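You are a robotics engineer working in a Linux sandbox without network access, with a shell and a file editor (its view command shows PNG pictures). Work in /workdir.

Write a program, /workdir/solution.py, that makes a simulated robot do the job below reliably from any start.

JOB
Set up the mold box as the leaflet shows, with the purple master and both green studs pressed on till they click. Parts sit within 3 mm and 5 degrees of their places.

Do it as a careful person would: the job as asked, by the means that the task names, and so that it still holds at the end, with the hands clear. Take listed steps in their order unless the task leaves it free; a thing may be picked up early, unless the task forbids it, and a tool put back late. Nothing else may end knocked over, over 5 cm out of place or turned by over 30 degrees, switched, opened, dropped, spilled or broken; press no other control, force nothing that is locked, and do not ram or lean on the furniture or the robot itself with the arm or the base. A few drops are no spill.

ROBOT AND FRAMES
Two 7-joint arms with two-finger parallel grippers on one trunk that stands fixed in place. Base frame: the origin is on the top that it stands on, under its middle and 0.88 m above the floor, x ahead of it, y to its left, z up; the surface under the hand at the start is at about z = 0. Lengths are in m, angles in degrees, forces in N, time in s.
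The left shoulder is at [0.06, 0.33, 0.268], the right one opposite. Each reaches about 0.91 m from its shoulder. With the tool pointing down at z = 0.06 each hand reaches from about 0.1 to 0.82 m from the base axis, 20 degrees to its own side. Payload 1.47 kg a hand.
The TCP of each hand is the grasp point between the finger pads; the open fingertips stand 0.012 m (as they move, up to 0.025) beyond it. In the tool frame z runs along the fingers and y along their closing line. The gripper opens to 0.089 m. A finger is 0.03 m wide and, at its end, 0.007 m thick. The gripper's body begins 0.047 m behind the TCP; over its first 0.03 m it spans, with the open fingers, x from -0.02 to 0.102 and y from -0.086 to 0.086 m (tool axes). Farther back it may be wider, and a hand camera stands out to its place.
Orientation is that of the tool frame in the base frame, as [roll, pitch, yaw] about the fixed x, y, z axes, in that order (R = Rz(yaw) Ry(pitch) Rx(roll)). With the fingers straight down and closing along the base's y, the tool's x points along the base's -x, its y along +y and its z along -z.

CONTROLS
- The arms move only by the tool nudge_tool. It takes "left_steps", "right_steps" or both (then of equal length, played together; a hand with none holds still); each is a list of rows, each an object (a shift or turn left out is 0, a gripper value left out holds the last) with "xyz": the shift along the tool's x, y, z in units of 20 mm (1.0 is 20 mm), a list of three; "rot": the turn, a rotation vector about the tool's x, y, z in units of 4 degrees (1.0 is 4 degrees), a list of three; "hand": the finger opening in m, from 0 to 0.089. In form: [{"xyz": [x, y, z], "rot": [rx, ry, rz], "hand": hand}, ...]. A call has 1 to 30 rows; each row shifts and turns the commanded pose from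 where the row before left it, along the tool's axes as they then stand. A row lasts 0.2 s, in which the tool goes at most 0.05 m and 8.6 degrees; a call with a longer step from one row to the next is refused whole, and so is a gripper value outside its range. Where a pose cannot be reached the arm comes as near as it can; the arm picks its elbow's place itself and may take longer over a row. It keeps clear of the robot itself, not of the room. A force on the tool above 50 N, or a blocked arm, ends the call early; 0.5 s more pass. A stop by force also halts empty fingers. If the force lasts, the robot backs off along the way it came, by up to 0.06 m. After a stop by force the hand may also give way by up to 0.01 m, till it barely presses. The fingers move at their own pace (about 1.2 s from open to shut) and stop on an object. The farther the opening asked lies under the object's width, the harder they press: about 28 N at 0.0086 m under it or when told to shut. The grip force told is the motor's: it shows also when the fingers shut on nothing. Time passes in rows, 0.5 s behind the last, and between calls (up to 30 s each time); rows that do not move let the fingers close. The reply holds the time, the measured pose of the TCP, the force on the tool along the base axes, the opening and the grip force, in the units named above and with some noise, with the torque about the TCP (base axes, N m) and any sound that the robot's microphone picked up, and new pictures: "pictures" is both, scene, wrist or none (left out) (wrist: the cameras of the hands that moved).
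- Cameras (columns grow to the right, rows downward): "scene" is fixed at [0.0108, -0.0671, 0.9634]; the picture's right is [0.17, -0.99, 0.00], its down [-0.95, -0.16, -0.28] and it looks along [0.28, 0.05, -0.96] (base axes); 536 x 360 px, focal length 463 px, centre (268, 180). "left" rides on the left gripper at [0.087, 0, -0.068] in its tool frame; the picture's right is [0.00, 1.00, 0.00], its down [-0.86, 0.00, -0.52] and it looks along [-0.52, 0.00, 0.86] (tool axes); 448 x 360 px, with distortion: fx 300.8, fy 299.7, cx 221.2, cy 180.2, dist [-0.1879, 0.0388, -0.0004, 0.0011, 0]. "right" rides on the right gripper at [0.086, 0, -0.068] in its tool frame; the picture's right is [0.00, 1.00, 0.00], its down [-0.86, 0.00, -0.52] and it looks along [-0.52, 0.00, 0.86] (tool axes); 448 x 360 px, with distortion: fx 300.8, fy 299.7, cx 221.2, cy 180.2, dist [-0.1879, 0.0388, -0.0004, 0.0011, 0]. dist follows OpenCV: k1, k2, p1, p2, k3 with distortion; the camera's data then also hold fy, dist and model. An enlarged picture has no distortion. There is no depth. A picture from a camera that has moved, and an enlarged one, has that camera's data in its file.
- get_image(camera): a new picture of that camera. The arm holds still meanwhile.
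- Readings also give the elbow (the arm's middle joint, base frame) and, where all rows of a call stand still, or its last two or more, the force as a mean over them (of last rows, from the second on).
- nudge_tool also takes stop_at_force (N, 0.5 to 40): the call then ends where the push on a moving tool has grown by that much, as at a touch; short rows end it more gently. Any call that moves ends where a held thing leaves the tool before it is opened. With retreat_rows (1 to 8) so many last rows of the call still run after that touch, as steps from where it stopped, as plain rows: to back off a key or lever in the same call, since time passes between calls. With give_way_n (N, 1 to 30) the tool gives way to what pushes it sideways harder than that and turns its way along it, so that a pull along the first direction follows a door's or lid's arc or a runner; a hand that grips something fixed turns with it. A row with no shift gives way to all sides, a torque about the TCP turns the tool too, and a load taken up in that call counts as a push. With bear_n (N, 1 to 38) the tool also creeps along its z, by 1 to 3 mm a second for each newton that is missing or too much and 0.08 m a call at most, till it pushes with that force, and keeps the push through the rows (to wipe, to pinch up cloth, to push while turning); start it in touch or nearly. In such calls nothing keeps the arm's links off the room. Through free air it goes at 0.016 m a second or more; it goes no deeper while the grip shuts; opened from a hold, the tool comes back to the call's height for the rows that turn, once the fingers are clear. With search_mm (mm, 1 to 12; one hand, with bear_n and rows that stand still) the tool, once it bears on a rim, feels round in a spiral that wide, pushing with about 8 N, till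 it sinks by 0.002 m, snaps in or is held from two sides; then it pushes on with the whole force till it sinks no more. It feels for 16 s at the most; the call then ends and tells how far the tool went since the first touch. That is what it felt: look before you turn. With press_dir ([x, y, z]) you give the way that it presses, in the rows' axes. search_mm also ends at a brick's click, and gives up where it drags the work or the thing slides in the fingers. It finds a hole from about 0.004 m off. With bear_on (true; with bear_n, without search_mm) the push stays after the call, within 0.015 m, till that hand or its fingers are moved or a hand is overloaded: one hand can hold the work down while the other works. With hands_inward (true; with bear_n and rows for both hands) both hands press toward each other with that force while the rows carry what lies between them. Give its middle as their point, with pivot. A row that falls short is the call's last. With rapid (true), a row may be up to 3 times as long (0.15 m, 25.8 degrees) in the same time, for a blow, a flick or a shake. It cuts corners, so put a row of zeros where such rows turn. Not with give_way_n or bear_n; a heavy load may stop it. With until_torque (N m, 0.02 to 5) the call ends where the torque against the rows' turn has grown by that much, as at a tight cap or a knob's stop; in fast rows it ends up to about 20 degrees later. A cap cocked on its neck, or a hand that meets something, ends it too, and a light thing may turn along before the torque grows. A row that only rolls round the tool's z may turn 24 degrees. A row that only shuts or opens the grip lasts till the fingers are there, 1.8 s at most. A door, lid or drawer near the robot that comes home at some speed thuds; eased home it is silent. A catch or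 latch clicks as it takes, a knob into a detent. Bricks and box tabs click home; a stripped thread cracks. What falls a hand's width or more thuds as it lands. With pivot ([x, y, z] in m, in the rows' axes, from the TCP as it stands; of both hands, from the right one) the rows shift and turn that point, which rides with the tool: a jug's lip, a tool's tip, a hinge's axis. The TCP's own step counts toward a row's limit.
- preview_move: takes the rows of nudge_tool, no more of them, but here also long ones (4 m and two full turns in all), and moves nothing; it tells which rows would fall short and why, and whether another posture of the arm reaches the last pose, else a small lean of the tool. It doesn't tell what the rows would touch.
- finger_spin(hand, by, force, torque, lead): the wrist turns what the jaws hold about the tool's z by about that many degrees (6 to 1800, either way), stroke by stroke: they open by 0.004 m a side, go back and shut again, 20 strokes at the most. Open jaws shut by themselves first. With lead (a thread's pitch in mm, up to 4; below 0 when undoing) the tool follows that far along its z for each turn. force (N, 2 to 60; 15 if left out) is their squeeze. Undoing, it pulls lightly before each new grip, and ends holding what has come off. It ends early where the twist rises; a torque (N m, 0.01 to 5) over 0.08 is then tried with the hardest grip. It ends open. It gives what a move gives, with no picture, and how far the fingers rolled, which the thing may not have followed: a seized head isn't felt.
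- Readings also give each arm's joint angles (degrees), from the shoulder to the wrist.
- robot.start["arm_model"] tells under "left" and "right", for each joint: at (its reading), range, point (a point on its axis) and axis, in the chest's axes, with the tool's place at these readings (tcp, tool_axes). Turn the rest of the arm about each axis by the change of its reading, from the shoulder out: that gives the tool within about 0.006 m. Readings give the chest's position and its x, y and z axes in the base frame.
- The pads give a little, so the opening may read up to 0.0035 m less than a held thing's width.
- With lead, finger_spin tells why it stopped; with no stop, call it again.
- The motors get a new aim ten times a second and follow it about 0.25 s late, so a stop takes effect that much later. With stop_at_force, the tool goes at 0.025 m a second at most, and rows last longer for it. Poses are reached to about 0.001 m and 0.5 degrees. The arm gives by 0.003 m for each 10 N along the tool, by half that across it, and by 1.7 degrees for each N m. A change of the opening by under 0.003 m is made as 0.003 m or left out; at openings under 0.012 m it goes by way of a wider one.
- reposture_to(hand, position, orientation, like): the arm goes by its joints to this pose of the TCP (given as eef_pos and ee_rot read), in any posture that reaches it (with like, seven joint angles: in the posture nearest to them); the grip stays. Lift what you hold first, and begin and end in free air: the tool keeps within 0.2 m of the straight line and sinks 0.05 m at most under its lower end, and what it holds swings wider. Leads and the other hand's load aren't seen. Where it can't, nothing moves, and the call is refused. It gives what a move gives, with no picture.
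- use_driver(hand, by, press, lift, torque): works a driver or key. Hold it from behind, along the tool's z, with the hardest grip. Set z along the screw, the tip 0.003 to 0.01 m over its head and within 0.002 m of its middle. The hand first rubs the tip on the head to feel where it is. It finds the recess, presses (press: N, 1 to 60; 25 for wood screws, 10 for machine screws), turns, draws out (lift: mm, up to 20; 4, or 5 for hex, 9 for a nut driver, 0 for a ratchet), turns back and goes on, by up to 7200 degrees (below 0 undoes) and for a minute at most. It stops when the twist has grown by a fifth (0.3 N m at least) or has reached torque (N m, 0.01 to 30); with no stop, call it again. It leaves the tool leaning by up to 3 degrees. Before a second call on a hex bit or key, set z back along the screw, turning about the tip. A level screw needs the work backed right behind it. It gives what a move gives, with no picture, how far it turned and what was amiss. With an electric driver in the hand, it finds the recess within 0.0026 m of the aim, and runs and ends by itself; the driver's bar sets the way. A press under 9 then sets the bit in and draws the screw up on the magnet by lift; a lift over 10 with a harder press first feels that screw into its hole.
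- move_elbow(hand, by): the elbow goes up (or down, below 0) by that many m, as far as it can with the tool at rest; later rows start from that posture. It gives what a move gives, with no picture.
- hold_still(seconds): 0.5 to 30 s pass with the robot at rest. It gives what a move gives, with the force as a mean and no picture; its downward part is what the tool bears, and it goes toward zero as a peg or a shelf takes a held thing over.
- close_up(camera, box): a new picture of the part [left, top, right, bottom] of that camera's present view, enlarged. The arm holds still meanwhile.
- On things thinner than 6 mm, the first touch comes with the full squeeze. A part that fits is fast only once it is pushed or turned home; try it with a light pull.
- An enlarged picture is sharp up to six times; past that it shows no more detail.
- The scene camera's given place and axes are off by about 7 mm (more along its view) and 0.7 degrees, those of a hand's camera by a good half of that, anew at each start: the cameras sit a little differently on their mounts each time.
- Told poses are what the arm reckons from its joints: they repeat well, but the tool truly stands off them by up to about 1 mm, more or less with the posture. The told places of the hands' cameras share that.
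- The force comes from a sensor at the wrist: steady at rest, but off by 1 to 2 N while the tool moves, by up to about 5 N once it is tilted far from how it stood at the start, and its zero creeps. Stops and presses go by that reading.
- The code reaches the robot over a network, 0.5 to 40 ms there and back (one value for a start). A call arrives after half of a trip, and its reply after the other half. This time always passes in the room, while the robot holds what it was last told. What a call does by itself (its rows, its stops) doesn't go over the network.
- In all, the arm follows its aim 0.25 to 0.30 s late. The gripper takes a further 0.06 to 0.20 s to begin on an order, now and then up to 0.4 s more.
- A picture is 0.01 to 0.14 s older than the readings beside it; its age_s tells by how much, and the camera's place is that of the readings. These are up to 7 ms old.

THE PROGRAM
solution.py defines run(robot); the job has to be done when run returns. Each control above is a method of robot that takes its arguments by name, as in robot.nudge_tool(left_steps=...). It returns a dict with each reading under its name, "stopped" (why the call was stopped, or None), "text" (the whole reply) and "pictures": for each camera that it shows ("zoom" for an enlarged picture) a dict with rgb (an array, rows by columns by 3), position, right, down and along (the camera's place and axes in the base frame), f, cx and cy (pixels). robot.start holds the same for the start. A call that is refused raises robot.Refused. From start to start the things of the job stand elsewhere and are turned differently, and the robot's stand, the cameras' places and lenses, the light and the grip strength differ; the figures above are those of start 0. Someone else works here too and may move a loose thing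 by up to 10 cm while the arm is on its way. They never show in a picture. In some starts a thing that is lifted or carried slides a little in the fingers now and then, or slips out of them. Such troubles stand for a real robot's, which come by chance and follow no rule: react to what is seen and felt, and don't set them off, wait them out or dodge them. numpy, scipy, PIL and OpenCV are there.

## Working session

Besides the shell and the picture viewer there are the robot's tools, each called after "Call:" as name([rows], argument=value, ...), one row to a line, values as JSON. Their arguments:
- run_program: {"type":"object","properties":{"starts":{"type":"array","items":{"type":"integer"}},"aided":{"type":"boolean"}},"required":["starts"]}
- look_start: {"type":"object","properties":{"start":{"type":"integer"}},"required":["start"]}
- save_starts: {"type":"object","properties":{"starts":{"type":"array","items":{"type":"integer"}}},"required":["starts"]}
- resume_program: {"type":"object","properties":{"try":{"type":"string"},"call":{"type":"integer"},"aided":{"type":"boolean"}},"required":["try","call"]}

Start 0 reads:
clock: 0.0
left_eef_pos: [0.4377, 0.1498, 0.2741]
left_ee_rot: [-180.0, -0.1, -179.9]
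left_force: [0.0, 0.0, 0.0]
left_moment: [0.0, 0.0, 0.0]
left_grip_width: 0.0888
left_gripper_force: 0.0
left_joint angles: [39.8, -11.6, -13.1, 121.3, -2.7, 70.1, -152.1]
left_elbow: [0.061, 0.3451, 0.5649]
right_eef_pos: [0.3966, -0.2381, 0.3293]
right_ee_rot: [180.0, 0.0, 179.9]
right_force: [0.0, 0.0, 0.0]
right_moment: [0.0, 0.0, 0.0]
right_grip_width: 0.0888
right_gripper_force: 0.1
right_joint angles: [76.2, -39.3, -43.3, 123.1, -25.7, 87.9, -138.8]
right_elbow: [0.058, -0.4899, 0.5192]
chest position: [0.0, 0.0, 0.268]
chest axes: [[1.0, -0.0004, 0.0], [0.0004, 1.0, 0.0], [0.0, 0.0, 1.0]]
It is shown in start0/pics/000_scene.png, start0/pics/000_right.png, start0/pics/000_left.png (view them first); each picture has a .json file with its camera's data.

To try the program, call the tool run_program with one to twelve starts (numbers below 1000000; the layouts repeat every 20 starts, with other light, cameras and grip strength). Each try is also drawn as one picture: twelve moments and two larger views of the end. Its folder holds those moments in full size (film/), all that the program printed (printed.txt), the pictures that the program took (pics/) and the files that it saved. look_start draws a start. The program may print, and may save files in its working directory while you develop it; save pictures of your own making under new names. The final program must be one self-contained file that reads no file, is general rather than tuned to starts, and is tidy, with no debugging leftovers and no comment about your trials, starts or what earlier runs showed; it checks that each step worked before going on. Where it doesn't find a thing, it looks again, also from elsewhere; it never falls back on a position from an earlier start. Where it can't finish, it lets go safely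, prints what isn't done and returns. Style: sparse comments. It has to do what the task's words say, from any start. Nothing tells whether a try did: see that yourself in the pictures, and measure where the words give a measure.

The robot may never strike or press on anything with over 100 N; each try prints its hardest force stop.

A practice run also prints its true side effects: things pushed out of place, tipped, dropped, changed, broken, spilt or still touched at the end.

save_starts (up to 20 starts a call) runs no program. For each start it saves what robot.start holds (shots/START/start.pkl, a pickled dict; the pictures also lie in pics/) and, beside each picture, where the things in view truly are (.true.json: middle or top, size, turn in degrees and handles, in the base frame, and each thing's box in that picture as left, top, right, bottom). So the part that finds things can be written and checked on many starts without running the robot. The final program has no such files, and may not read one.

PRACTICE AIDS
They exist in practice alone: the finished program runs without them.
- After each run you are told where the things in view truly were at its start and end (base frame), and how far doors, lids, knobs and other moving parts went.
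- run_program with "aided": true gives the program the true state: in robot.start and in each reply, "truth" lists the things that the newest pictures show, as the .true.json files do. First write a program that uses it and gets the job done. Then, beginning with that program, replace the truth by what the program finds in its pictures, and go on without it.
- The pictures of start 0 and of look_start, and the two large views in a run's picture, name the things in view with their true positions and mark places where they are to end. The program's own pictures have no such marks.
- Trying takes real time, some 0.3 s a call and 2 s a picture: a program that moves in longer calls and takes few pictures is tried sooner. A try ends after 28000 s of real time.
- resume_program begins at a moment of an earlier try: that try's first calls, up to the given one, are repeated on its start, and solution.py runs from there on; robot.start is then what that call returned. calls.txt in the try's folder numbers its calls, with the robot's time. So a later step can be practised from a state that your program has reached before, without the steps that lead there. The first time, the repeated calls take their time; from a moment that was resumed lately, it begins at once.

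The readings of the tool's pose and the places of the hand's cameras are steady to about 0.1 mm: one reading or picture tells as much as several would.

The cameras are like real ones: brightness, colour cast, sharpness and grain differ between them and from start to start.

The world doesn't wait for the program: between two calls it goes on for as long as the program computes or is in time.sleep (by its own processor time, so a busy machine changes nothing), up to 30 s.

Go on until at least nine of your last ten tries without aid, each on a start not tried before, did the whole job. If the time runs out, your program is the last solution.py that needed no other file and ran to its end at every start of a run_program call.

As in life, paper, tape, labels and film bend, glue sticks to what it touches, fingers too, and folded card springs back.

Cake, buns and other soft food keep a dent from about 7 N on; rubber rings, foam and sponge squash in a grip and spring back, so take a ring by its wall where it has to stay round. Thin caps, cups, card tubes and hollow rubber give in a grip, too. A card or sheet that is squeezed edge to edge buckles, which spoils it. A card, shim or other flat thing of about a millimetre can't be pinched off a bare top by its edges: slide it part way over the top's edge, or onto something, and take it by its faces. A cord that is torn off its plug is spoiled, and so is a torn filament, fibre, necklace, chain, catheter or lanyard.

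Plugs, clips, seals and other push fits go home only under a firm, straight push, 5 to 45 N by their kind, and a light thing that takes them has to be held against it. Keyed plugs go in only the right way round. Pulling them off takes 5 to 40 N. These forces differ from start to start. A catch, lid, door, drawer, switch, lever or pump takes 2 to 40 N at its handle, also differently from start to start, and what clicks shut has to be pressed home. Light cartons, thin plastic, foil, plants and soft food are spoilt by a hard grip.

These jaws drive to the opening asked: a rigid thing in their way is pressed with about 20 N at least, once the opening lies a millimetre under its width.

```bash
cd /workdir; ls -laR . | head -50; cat start0/pics/*.json; nproc; python3 -c "import cv2, scipy, numpy; print(cv2.__version__, scipy.__version__, numpy.__version__)"
```

```text
.:
total 16
drwxr-xr-x  4 agent agent 4096 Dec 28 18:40 .
drwxr-xr-x 22 root  root  4096 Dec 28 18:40 ..
drwxr-xr-x  2 agent agent 4096 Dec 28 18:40 pics
drwxr-xr-x  3 agent agent 4096 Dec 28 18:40 start0

./pics:
total 8
drwxr-xr-x 2 agent agent 4096 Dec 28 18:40 .
drwxr-xr-x 4 agent agent 4096 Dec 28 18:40 ..

./start0:
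total 12
drwxr-xr-x 3 agent agent 4096 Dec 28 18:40 .
drwxr-xr-x 4 agent agent 4096 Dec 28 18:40 ..
drwxr-xr-x 2 agent agent 4096 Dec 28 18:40 pics

./start0/pics:
total 820
drwxr-xr-x 2 agent agent   4096 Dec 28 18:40 .
drwxr-xr-x 3 agent agent   4096 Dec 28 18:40 ..
-rw-r--r-- 1 agent agent    275 Jan  1  1970 000_left.json
-rw-r--r-- 1 agent agent 266601 Jan  1  1970 000_left.png
-rw-r--r-- 1 agent agent    275 Jan  1  1970 000_right.json
-rw-r--r-- 1 agent agent 241487 Jan  1  1970 000_right.png
-rw-r--r-- 1 agent agent    199 Jan  1  1970 000_scene.json
-rw-r--r-- 1 agent agent 305582 Jan  1  1970 000_scene.png
{"position": [0.3505, 0.1488, 0.3423], "right": [0.0008, 1.0, 0.0003], "down": [0.8571, -0.0008, 0.5151], "along": [0.5151, -0.0002, -0.8571], "f": 300.8, "cx": 221.2, "cy": 180.2, "fy": 299.7, "dist": [-0.1879, 0.0388, -0.0004, 0.0011, 0], "model": "radial", "age_s": 0.101}{"position": [0.3105, -0.2381, 0.3966], "right": [0.0029, 1.0, 0.0007], "down": [0.8564, -0.0029, 0.5163], "along": [0.5163, -0.001, -0.8564], "f": 300.8, "cx": 221.2, "cy": 180.2, "fy": 299.7, "dist": [-0.1879, 0.0388, -0.0004, 0.0011, 0], "model": "radial", "age_s": 0.124}{"position": [0.0108, -0.0671, 0.9634], "right": [0.1685, -0.9857, 0.0], "down": [-0.9456, -0.1616, -0.2822], "along": [0.2782, 0.0476, -0.9594], "f": 463.0, "cx": 268.0, "cy": 180.0, "age_s": 0.125}2
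4.12.0 1.16.1 2.3.5
```

View /workdir/start0/pics/000_scene.png

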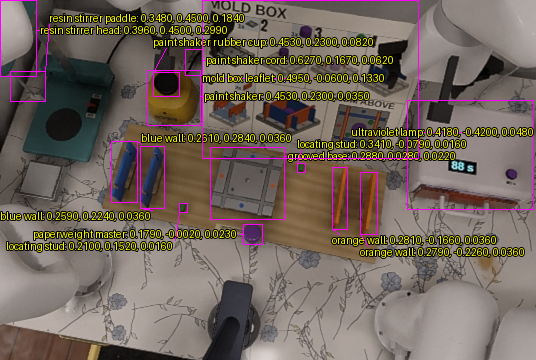

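View /workdir/start0/pics/000_right.png

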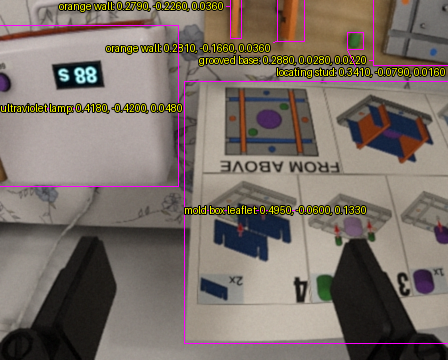

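View /workdir/start0/pics/000_left.png

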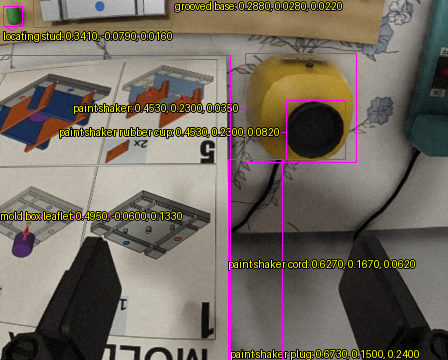

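Call:
save_starts(starts=[0,1,2,3,4,5,6,7,8,9,10,11,12,13,14,15,16,17,18,19])

```text
shots/0: start.pkl, pics/000_scene.true.json, pics/000_right.true.json, pics/000_left.true.json
shots/1: start.pkl, pics/000_scene.true.json, pics/000_right.true.json, pics/000_left.true.json
shots/2: start.pkl, pics/000_scene.true.json, pics/000_right.true.json, pics/000_left.true.json
shots/3: start.pkl, pics/000_scene.true.json, pics/000_right.true.json, pics/000_left.true.json
shots/4: start.pkl, pics/000_scene.true.json, pics/000_right.true.json, pics/000_left.true.json
shots/5: start.pkl, pics/000_scene.true.json, pics/000_right.true.json, pics/000_left.true.json
shots/6: start.pkl, pics/000_scene.true.json, pics/000_right.true.json, pics/000_left.true.json
shots/7: start.pkl, pics/000_scene.true.json, pics/000_right.true.json, pics/000_left.true.json
shots/8: start.pkl, pics/000_scene.true.json, pics/000_right.true.json, pics/000_left.true.json
shots/9: start.pkl, pics/000_scene.true.json, pics/000_right.true.json, pics/000_left.true.json
shots/10: start.pkl, pics/000_scene.true.json, pics/000_right.true.json, pics/000_left.true.json
shots/11: start.pkl, pics/000_scene.true.json, pics/000_right.true.json, pics/000_left.true.json
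shots/12: start.pkl, pics/000_scene.true.json, pics/000_right.true.json, pics/000_left.true.json
shots/13: start.pkl, pics/000_scene.true.json, pics/000_right.true.json, pics/000_left.true.json
shots/14: start.pkl, pics/000_scene.true.json, pics/000_right.true.json, pics/000_left.true.json
shots/15: start.pkl, pics/000_scene.true.json, pics/000_right.true.json, pics/000_left.true.json
shots/16: start.pkl, pics/000_scene.true.json, pics/000_right.true.json, pics/000_left.true.json
shots/17: start.pkl, pics/000_scene.true.json, pics/000_right.true.json, pics/000_left.true.json
shots/18: start.pkl, pics/000_scene.true.json, pics/000_right.true.json, pics/000_left.true.json
shots/19: start.pkl, pics/000_scene.true.json, pics/000_right.true.json, pics/000_left.true.json
```

```bash
cd /workdir; ls shots/0 shots/0/pics; cat shots/0/pics/000_scene.true.json; python3 -c "
import pickle
d=pickle.load(open('shots/0/start.pkl','rb'))
for k,v in d.items():
    if k=='pictures':
        for c,p in v.items(): print(c,{a:(b if a!='rgb' else b.shape) for a,b in p.items()})
    else: print(k,v)
"
```

```text
shots/0:
pics
start.pkl

shots/0/pics:
000_left.json
000_left.png
000_left.true.json
000_right.json
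000_right.png
000_right.true.json
000_scene.json
000_scene.png
000_scene.true.json
{"time_s": 0.0, "things": [{"name": "grooved base", "centre": [0.288, 0.028, 0.022], "size": [0.132, 0.132, 0.026], "yaw": -92.0, "tilt": 0, "foot_top_z": [0.009, 0.035], "box": [210, 147, 284, 219]}, {"name": "blue wall", "centre": [0.261, 0.284, 0.036], "size": [0.12, 0.006, 0.054], "yaw": -2.0, "tilt": 0, "foot_top_z": [0.009, 0.063], "box": [111, 141, 137, 202]}, {"name": "orange wall", "centre": [0.281, -0.166, 0.036], "size": [0.12, 0.006, 0.054], "yaw": -2.0, "tilt": 0, "foot_top_z": [0.009, 0.063], "box": [332, 167, 347, 229]}, {"name": "blue wall", "centre": [0.259, 0.224, 0.036], "size": [0.12, 0.006, 0.054], "yaw": -2.0, "tilt": 0, "foot_top_z": [0.009, 0.063], "box": [140, 146, 164, 208]}, {"name": "orange wall", "centre": [0.279, -0.226, 0.036], "size": [0.12, 0.006, 0.054], "yaw": -2.0, "tilt": 0, "foot_top_z": [0.009, 0.063], "box": [360, 172, 377, 234]}, {"name": "paperweight master", "centre": [0.179, -0.002, 0.023], "size": [0.038, 0.038, 0.028], "yaw": -149.0, "tilt": 0, "foot_top_z": [0.009, 0.037], "box": [243, 224, 262, 244]}, {"name": "locating stud", "centre": [0.21, 0.152, 0.016], "size": [0.014, 0.014, 0.018], "yaw": 177.0, "tilt": 90, "foot_top_z": [0.009, 0.023], "box": [179, 203, 187, 212]}, {"name": "locating stud", "centre": [0.341, -0.079, 0.016], "size": [0.014, 0.014, 0.018], "yaw": -3.0, "tilt": 90, "foot_top_z": [0.009, 0.023], "box": [297, 163, 305, 172]}, {"name": "paint shaker rubber cup", "centre": [0.453, 0.23, 0.082], "moves": "slides", "axis": [0.0, 0.0, -1.0], "now": -0.0, "shut_open": [0.0, 0.004], "box": [153, 72, 179, 96]}, {"name": "paint shaker plug", "centre": [0.673, 0.15, 0.24], "size": [0.036, 0.04, 0.043], "yaw": -90.0, "tilt": 90, "foot_top_z":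 [0.22, 0.26]}, {"name": "paint shaker", "centre": [0.453, 0.23, 0.035], "size": [0.114, 0.114, 0.07], "yaw": -90.0, "tilt": 0, "foot_top_z": [0.0, 0.07], "box": [147, 70, 200, 125]}, {"name": "paint shaker cord", "centre": [0.627, 0.167, 0.062], "corners": [[0.664, 0.139, 0.059], [0.665, 0.144, 0.124], [0.513, 0.23, 0.012], [0.513, 0.23, 0.012]], "top_z": 0.21, "box": [185, 49, 202, 75]}, {"name": "mold box leaflet", "centre": [0.495, -0.06, 0.133], "size": [0.42, 0.193, 0.265], "yaw": -90.0, "tilt": 0, "foot_top_z": [0.0, 0.265], "box": [202, 0, 418, 158]}, {"name": "resin stirrer head", "centre": [0.396, 0.45, 0.299], "handles": [[0.353, 0.45, 0.357]], "moves": "slides", "axis": [0.0, 0.0, -1.0], "now": 0.0, "shut_open": [0.0, 0.11], "box": [0, 0, 36, 76]}, {"name": "ultraviolet lamp", "centre": [0.418, -0.42, 0.048], "size": [0.224, 0.184, 0.095], "yaw": -90.0, "tilt": 0, "foot_top_z": [0.0, 0.095], "box": [407, 100, 533, 209]}, {"name": "resin stirrer paddle", "centre": [0.348, 0.45, 0.184], "moves": "turns", "axis": [0.0, 0.0, 1.0], "pivot": [0.348, 0.45, 0.2], "now": 0.0, "shut_open": [0.0, 360.0], "box": [10, 71, 45, 101]}]}stopped None
text clock: 0.0
left_eef_pos: [0.4377, 0.1498, 0.2741]
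left_ee_rot: [-180.0, -0.1, -179.9]
left_force: [0.0, 0.0, 0.0]
left_moment: [0.0, 0.0, 0.0]
left_grip_width: 0.0888
left_gripper_force: 0.0
left_joint angles: [39.8, -11.6, -13.1, 121.3, -2.7, 70.1, -152.1]
left_elbow: [0.061, 0.3451, 0.5649]
right_eef_pos: [0.3966, -0.2381, 0.3293]
right_ee_rot: [180.0, 0.0, 179.9]
right_force: [0.0, 0.0, 0.0]
right_moment: [0.0, 0.0, 0.0]
right_grip_width: 0.0888
right_gripper_force: 0.1
right_joint angles: [76.2, -39.3, -43.3, 123.1, -25.7, 87.9, -138.8]
right_elbow: [0.058, -0.4899, 0.5192]
chest position: [0.0, 0.0, 0.268]
chest axes: [[1.0, -0.0004, 0.0], [0.0004, 1.0, 0.0], [0.0, 0.0, 1.0]]
clock 0.0
left_eef_pos [0.4377, 0.1498, 0.2741]
left_ee_rot [-180.0, -0.1, -179.9]
left_force [0.0, 0.0, 0.0]
left_moment [0.0, 0.0, 0.0]
left_grip_width 0.0888
left_gripper_force 0.0
left_joint angles [39.8, -11.6, -13.1, 121.3, -2.7, 70.1, -152.1]
left_elbow [0.061, 0.3451, 0.5649]
right_eef_pos [0.3966, -0.2381, 0.3293]
right_ee_rot [180.0, 0.0, 179.9]
right_force [0.0, 0.0, 0.0]
right_moment [0.0, 0.0, 0.0]
right_grip_width 0.0888
right_gripper_force 0.1
right_joint angles [76.2, -39.3, -43.3, 123.1, -25.7, 87.9, -138.8]
right_elbow [0.058, -0.4899, 0.5192]
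chest position [0.0, 0.0, 0.268]
chest axes [[1.0, -0.0004, 0.0], [0.0004, 1.0, 0.0], [0.0, 0.0, 1.0]]
scene {'position': array([ 0.0108, -0.0671,  0.9634]), 'right': array([ 0.1685, -0.9857,  0.    ]), 'down': array([-0.9456, -0.1616, -0.2822]), 'along': array([ 0.2782,  0.0476, -0.9594]), 'f': 463.0, 'cx': 268.0, 'cy': 180.0, 'age_s': 0.125, 'rgb': (360, 536, 3)}
right {'position': array([ 0.3105, -0.2381,  0.3966]), 'right': array([2.9e-03, 1.0e+00, 7.0e-04]), 'down': array([ 0.8564, -0.0029,  0.5163]), 'along': array([ 0.5163, -0.001 , -0.8564]), 'f': 300.8, 'cx': 221.2, 'cy': 180.2, 'fy': 299.7, 'dist': array([-0.1879,  0.0388, -0.0004,  0.0011,  0.    ]), 'model': 'radial', 'age_s': 0.124, 'rgb': (360, 448, 3)}
left {'position': array([0.3505, 0.1488, 0.3423]), 'right': array([8.e-04, 1.e+00, 3.e-04]), 'down': array([ 8.571e-01, -8.000e-04,  5.151e-01]), 'along': array([ 5.151e-01, -2.000e-04, -8.571e-01]), 'f': 300.8, 'cx': 221.2, 'cy': 180.2, 'fy': 299.7, 'dist': array([-0.1879,  0.0388, -0.0004,  0.0011,  0.    ]), 'model': 'radial', 'age_s': 0.101, 'rgb': (360, 448, 3)}
arm_model {'left': {'at': [39.75, -11.57, -13.13, 121.28, -2.74, 70.11, -152.1], 'range': [[-175.0, 175.0], [-116.0, 118.0], [-175.0, 175.0], [-3.0, 181.0], [-175.0, 175.0], [-95.0, 178.0], [-175.0, 175.0]], 'point': [[0.06, 0.33, 0.0], [0.06, 0.33, 0.0], [0.0148, 0.3676, 0.2871], [0.0609, 0.3447, 0.2973], [0.3707, 0.1854, 0.2531], [0.3707, 0.1854, 0.2531], [0.4378, 0.1499, 0.156]], 'axis': [[0.0, 0.0, -1.0], [0.6395, 0.7688, 0.0], [0.1542, -0.1283, -0.9797], [0.4517, 0.891, -0.0456], [-0.8311, 0.4388, 0.3416], [0.4667, 0.8844, -0.0006], [0.0017, -0.0002, 1.0]], 'slides': [False, False, False, False, False, False, False], 'tcp': [0.4375, 0.15, 0.0062], 'tool_axes': [[-1.0, -0.0013, 0.0017], [-0.0013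, 1.0, 0.0002], [-0.0017, 0.0002, -1.0]]}, 'right': {'at': [76.24, -39.27, -43.28, 123.12, -25.7, 87.88, -138.78], 'range': [[-175.0, 175.0], [-116.0, 118.0], [-175.0, 175.0], [-3.0, 181.0], [-175.0, 175.0], [-95.0, 178.0], [-175.0, 175.0]], 'point': [[0.06, -0.33, 0.0], [0.06, -0.33, 0.0], [0.0159, -0.5102, 0.2269], [0.0579, -0.49, 0.251], [0.3396, -0.2883, 0.3081], [0.3396, -0.2883, 0.3081], [0.3968, -0.2382, 0.2111]], 'axis': [[0.0, 0.0, 1.0], [-0.9713, 0.2378, 0.0], [-0.1506, -0.6149, 0.7741], [-0.5809, 0.6886, 0.434], [0.7522, 0.6579, -0.0371], [-0.6583, 0.7528, 0.0008], [-0.0006, 0.0005, -1.0]], 'slides': [False, False, False, False, False, False, False], 'tcp': [0.3967, -0.2381, 0.0613], 'tool_axes': [[-1.0, 0.0008, 0.0006], [0.0008, 1.0, 0.0005], [-0.0006, 0.0005, -1.0]]}}
```

```bash
cd /workdir; mkdir -p v; python3 -c "
import pickle, numpy as np, cv2
for g in range(2):
  ims=[]
  for s in range(g*10,g*10+10):
    d=pickle.load(open(f'shots/{s}/start.pkl','rb'))
    im=d['pictures']['scene']['rgb'][:,:,::-1].copy()
    im=cv2.resize(im,(536,360))
    cv2.putText(im,str(s),(5,25),0,0.8,(0,255,255),2)
    ims.append(im)
  ims+= [ims[0]*0]*2
  cv2.imwrite(f'v/sc{g}.png',np.vstack([np.hstack(ims[i*3:i*3+3]) for i in range(4)]))
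"
```

```text
(no output)
```

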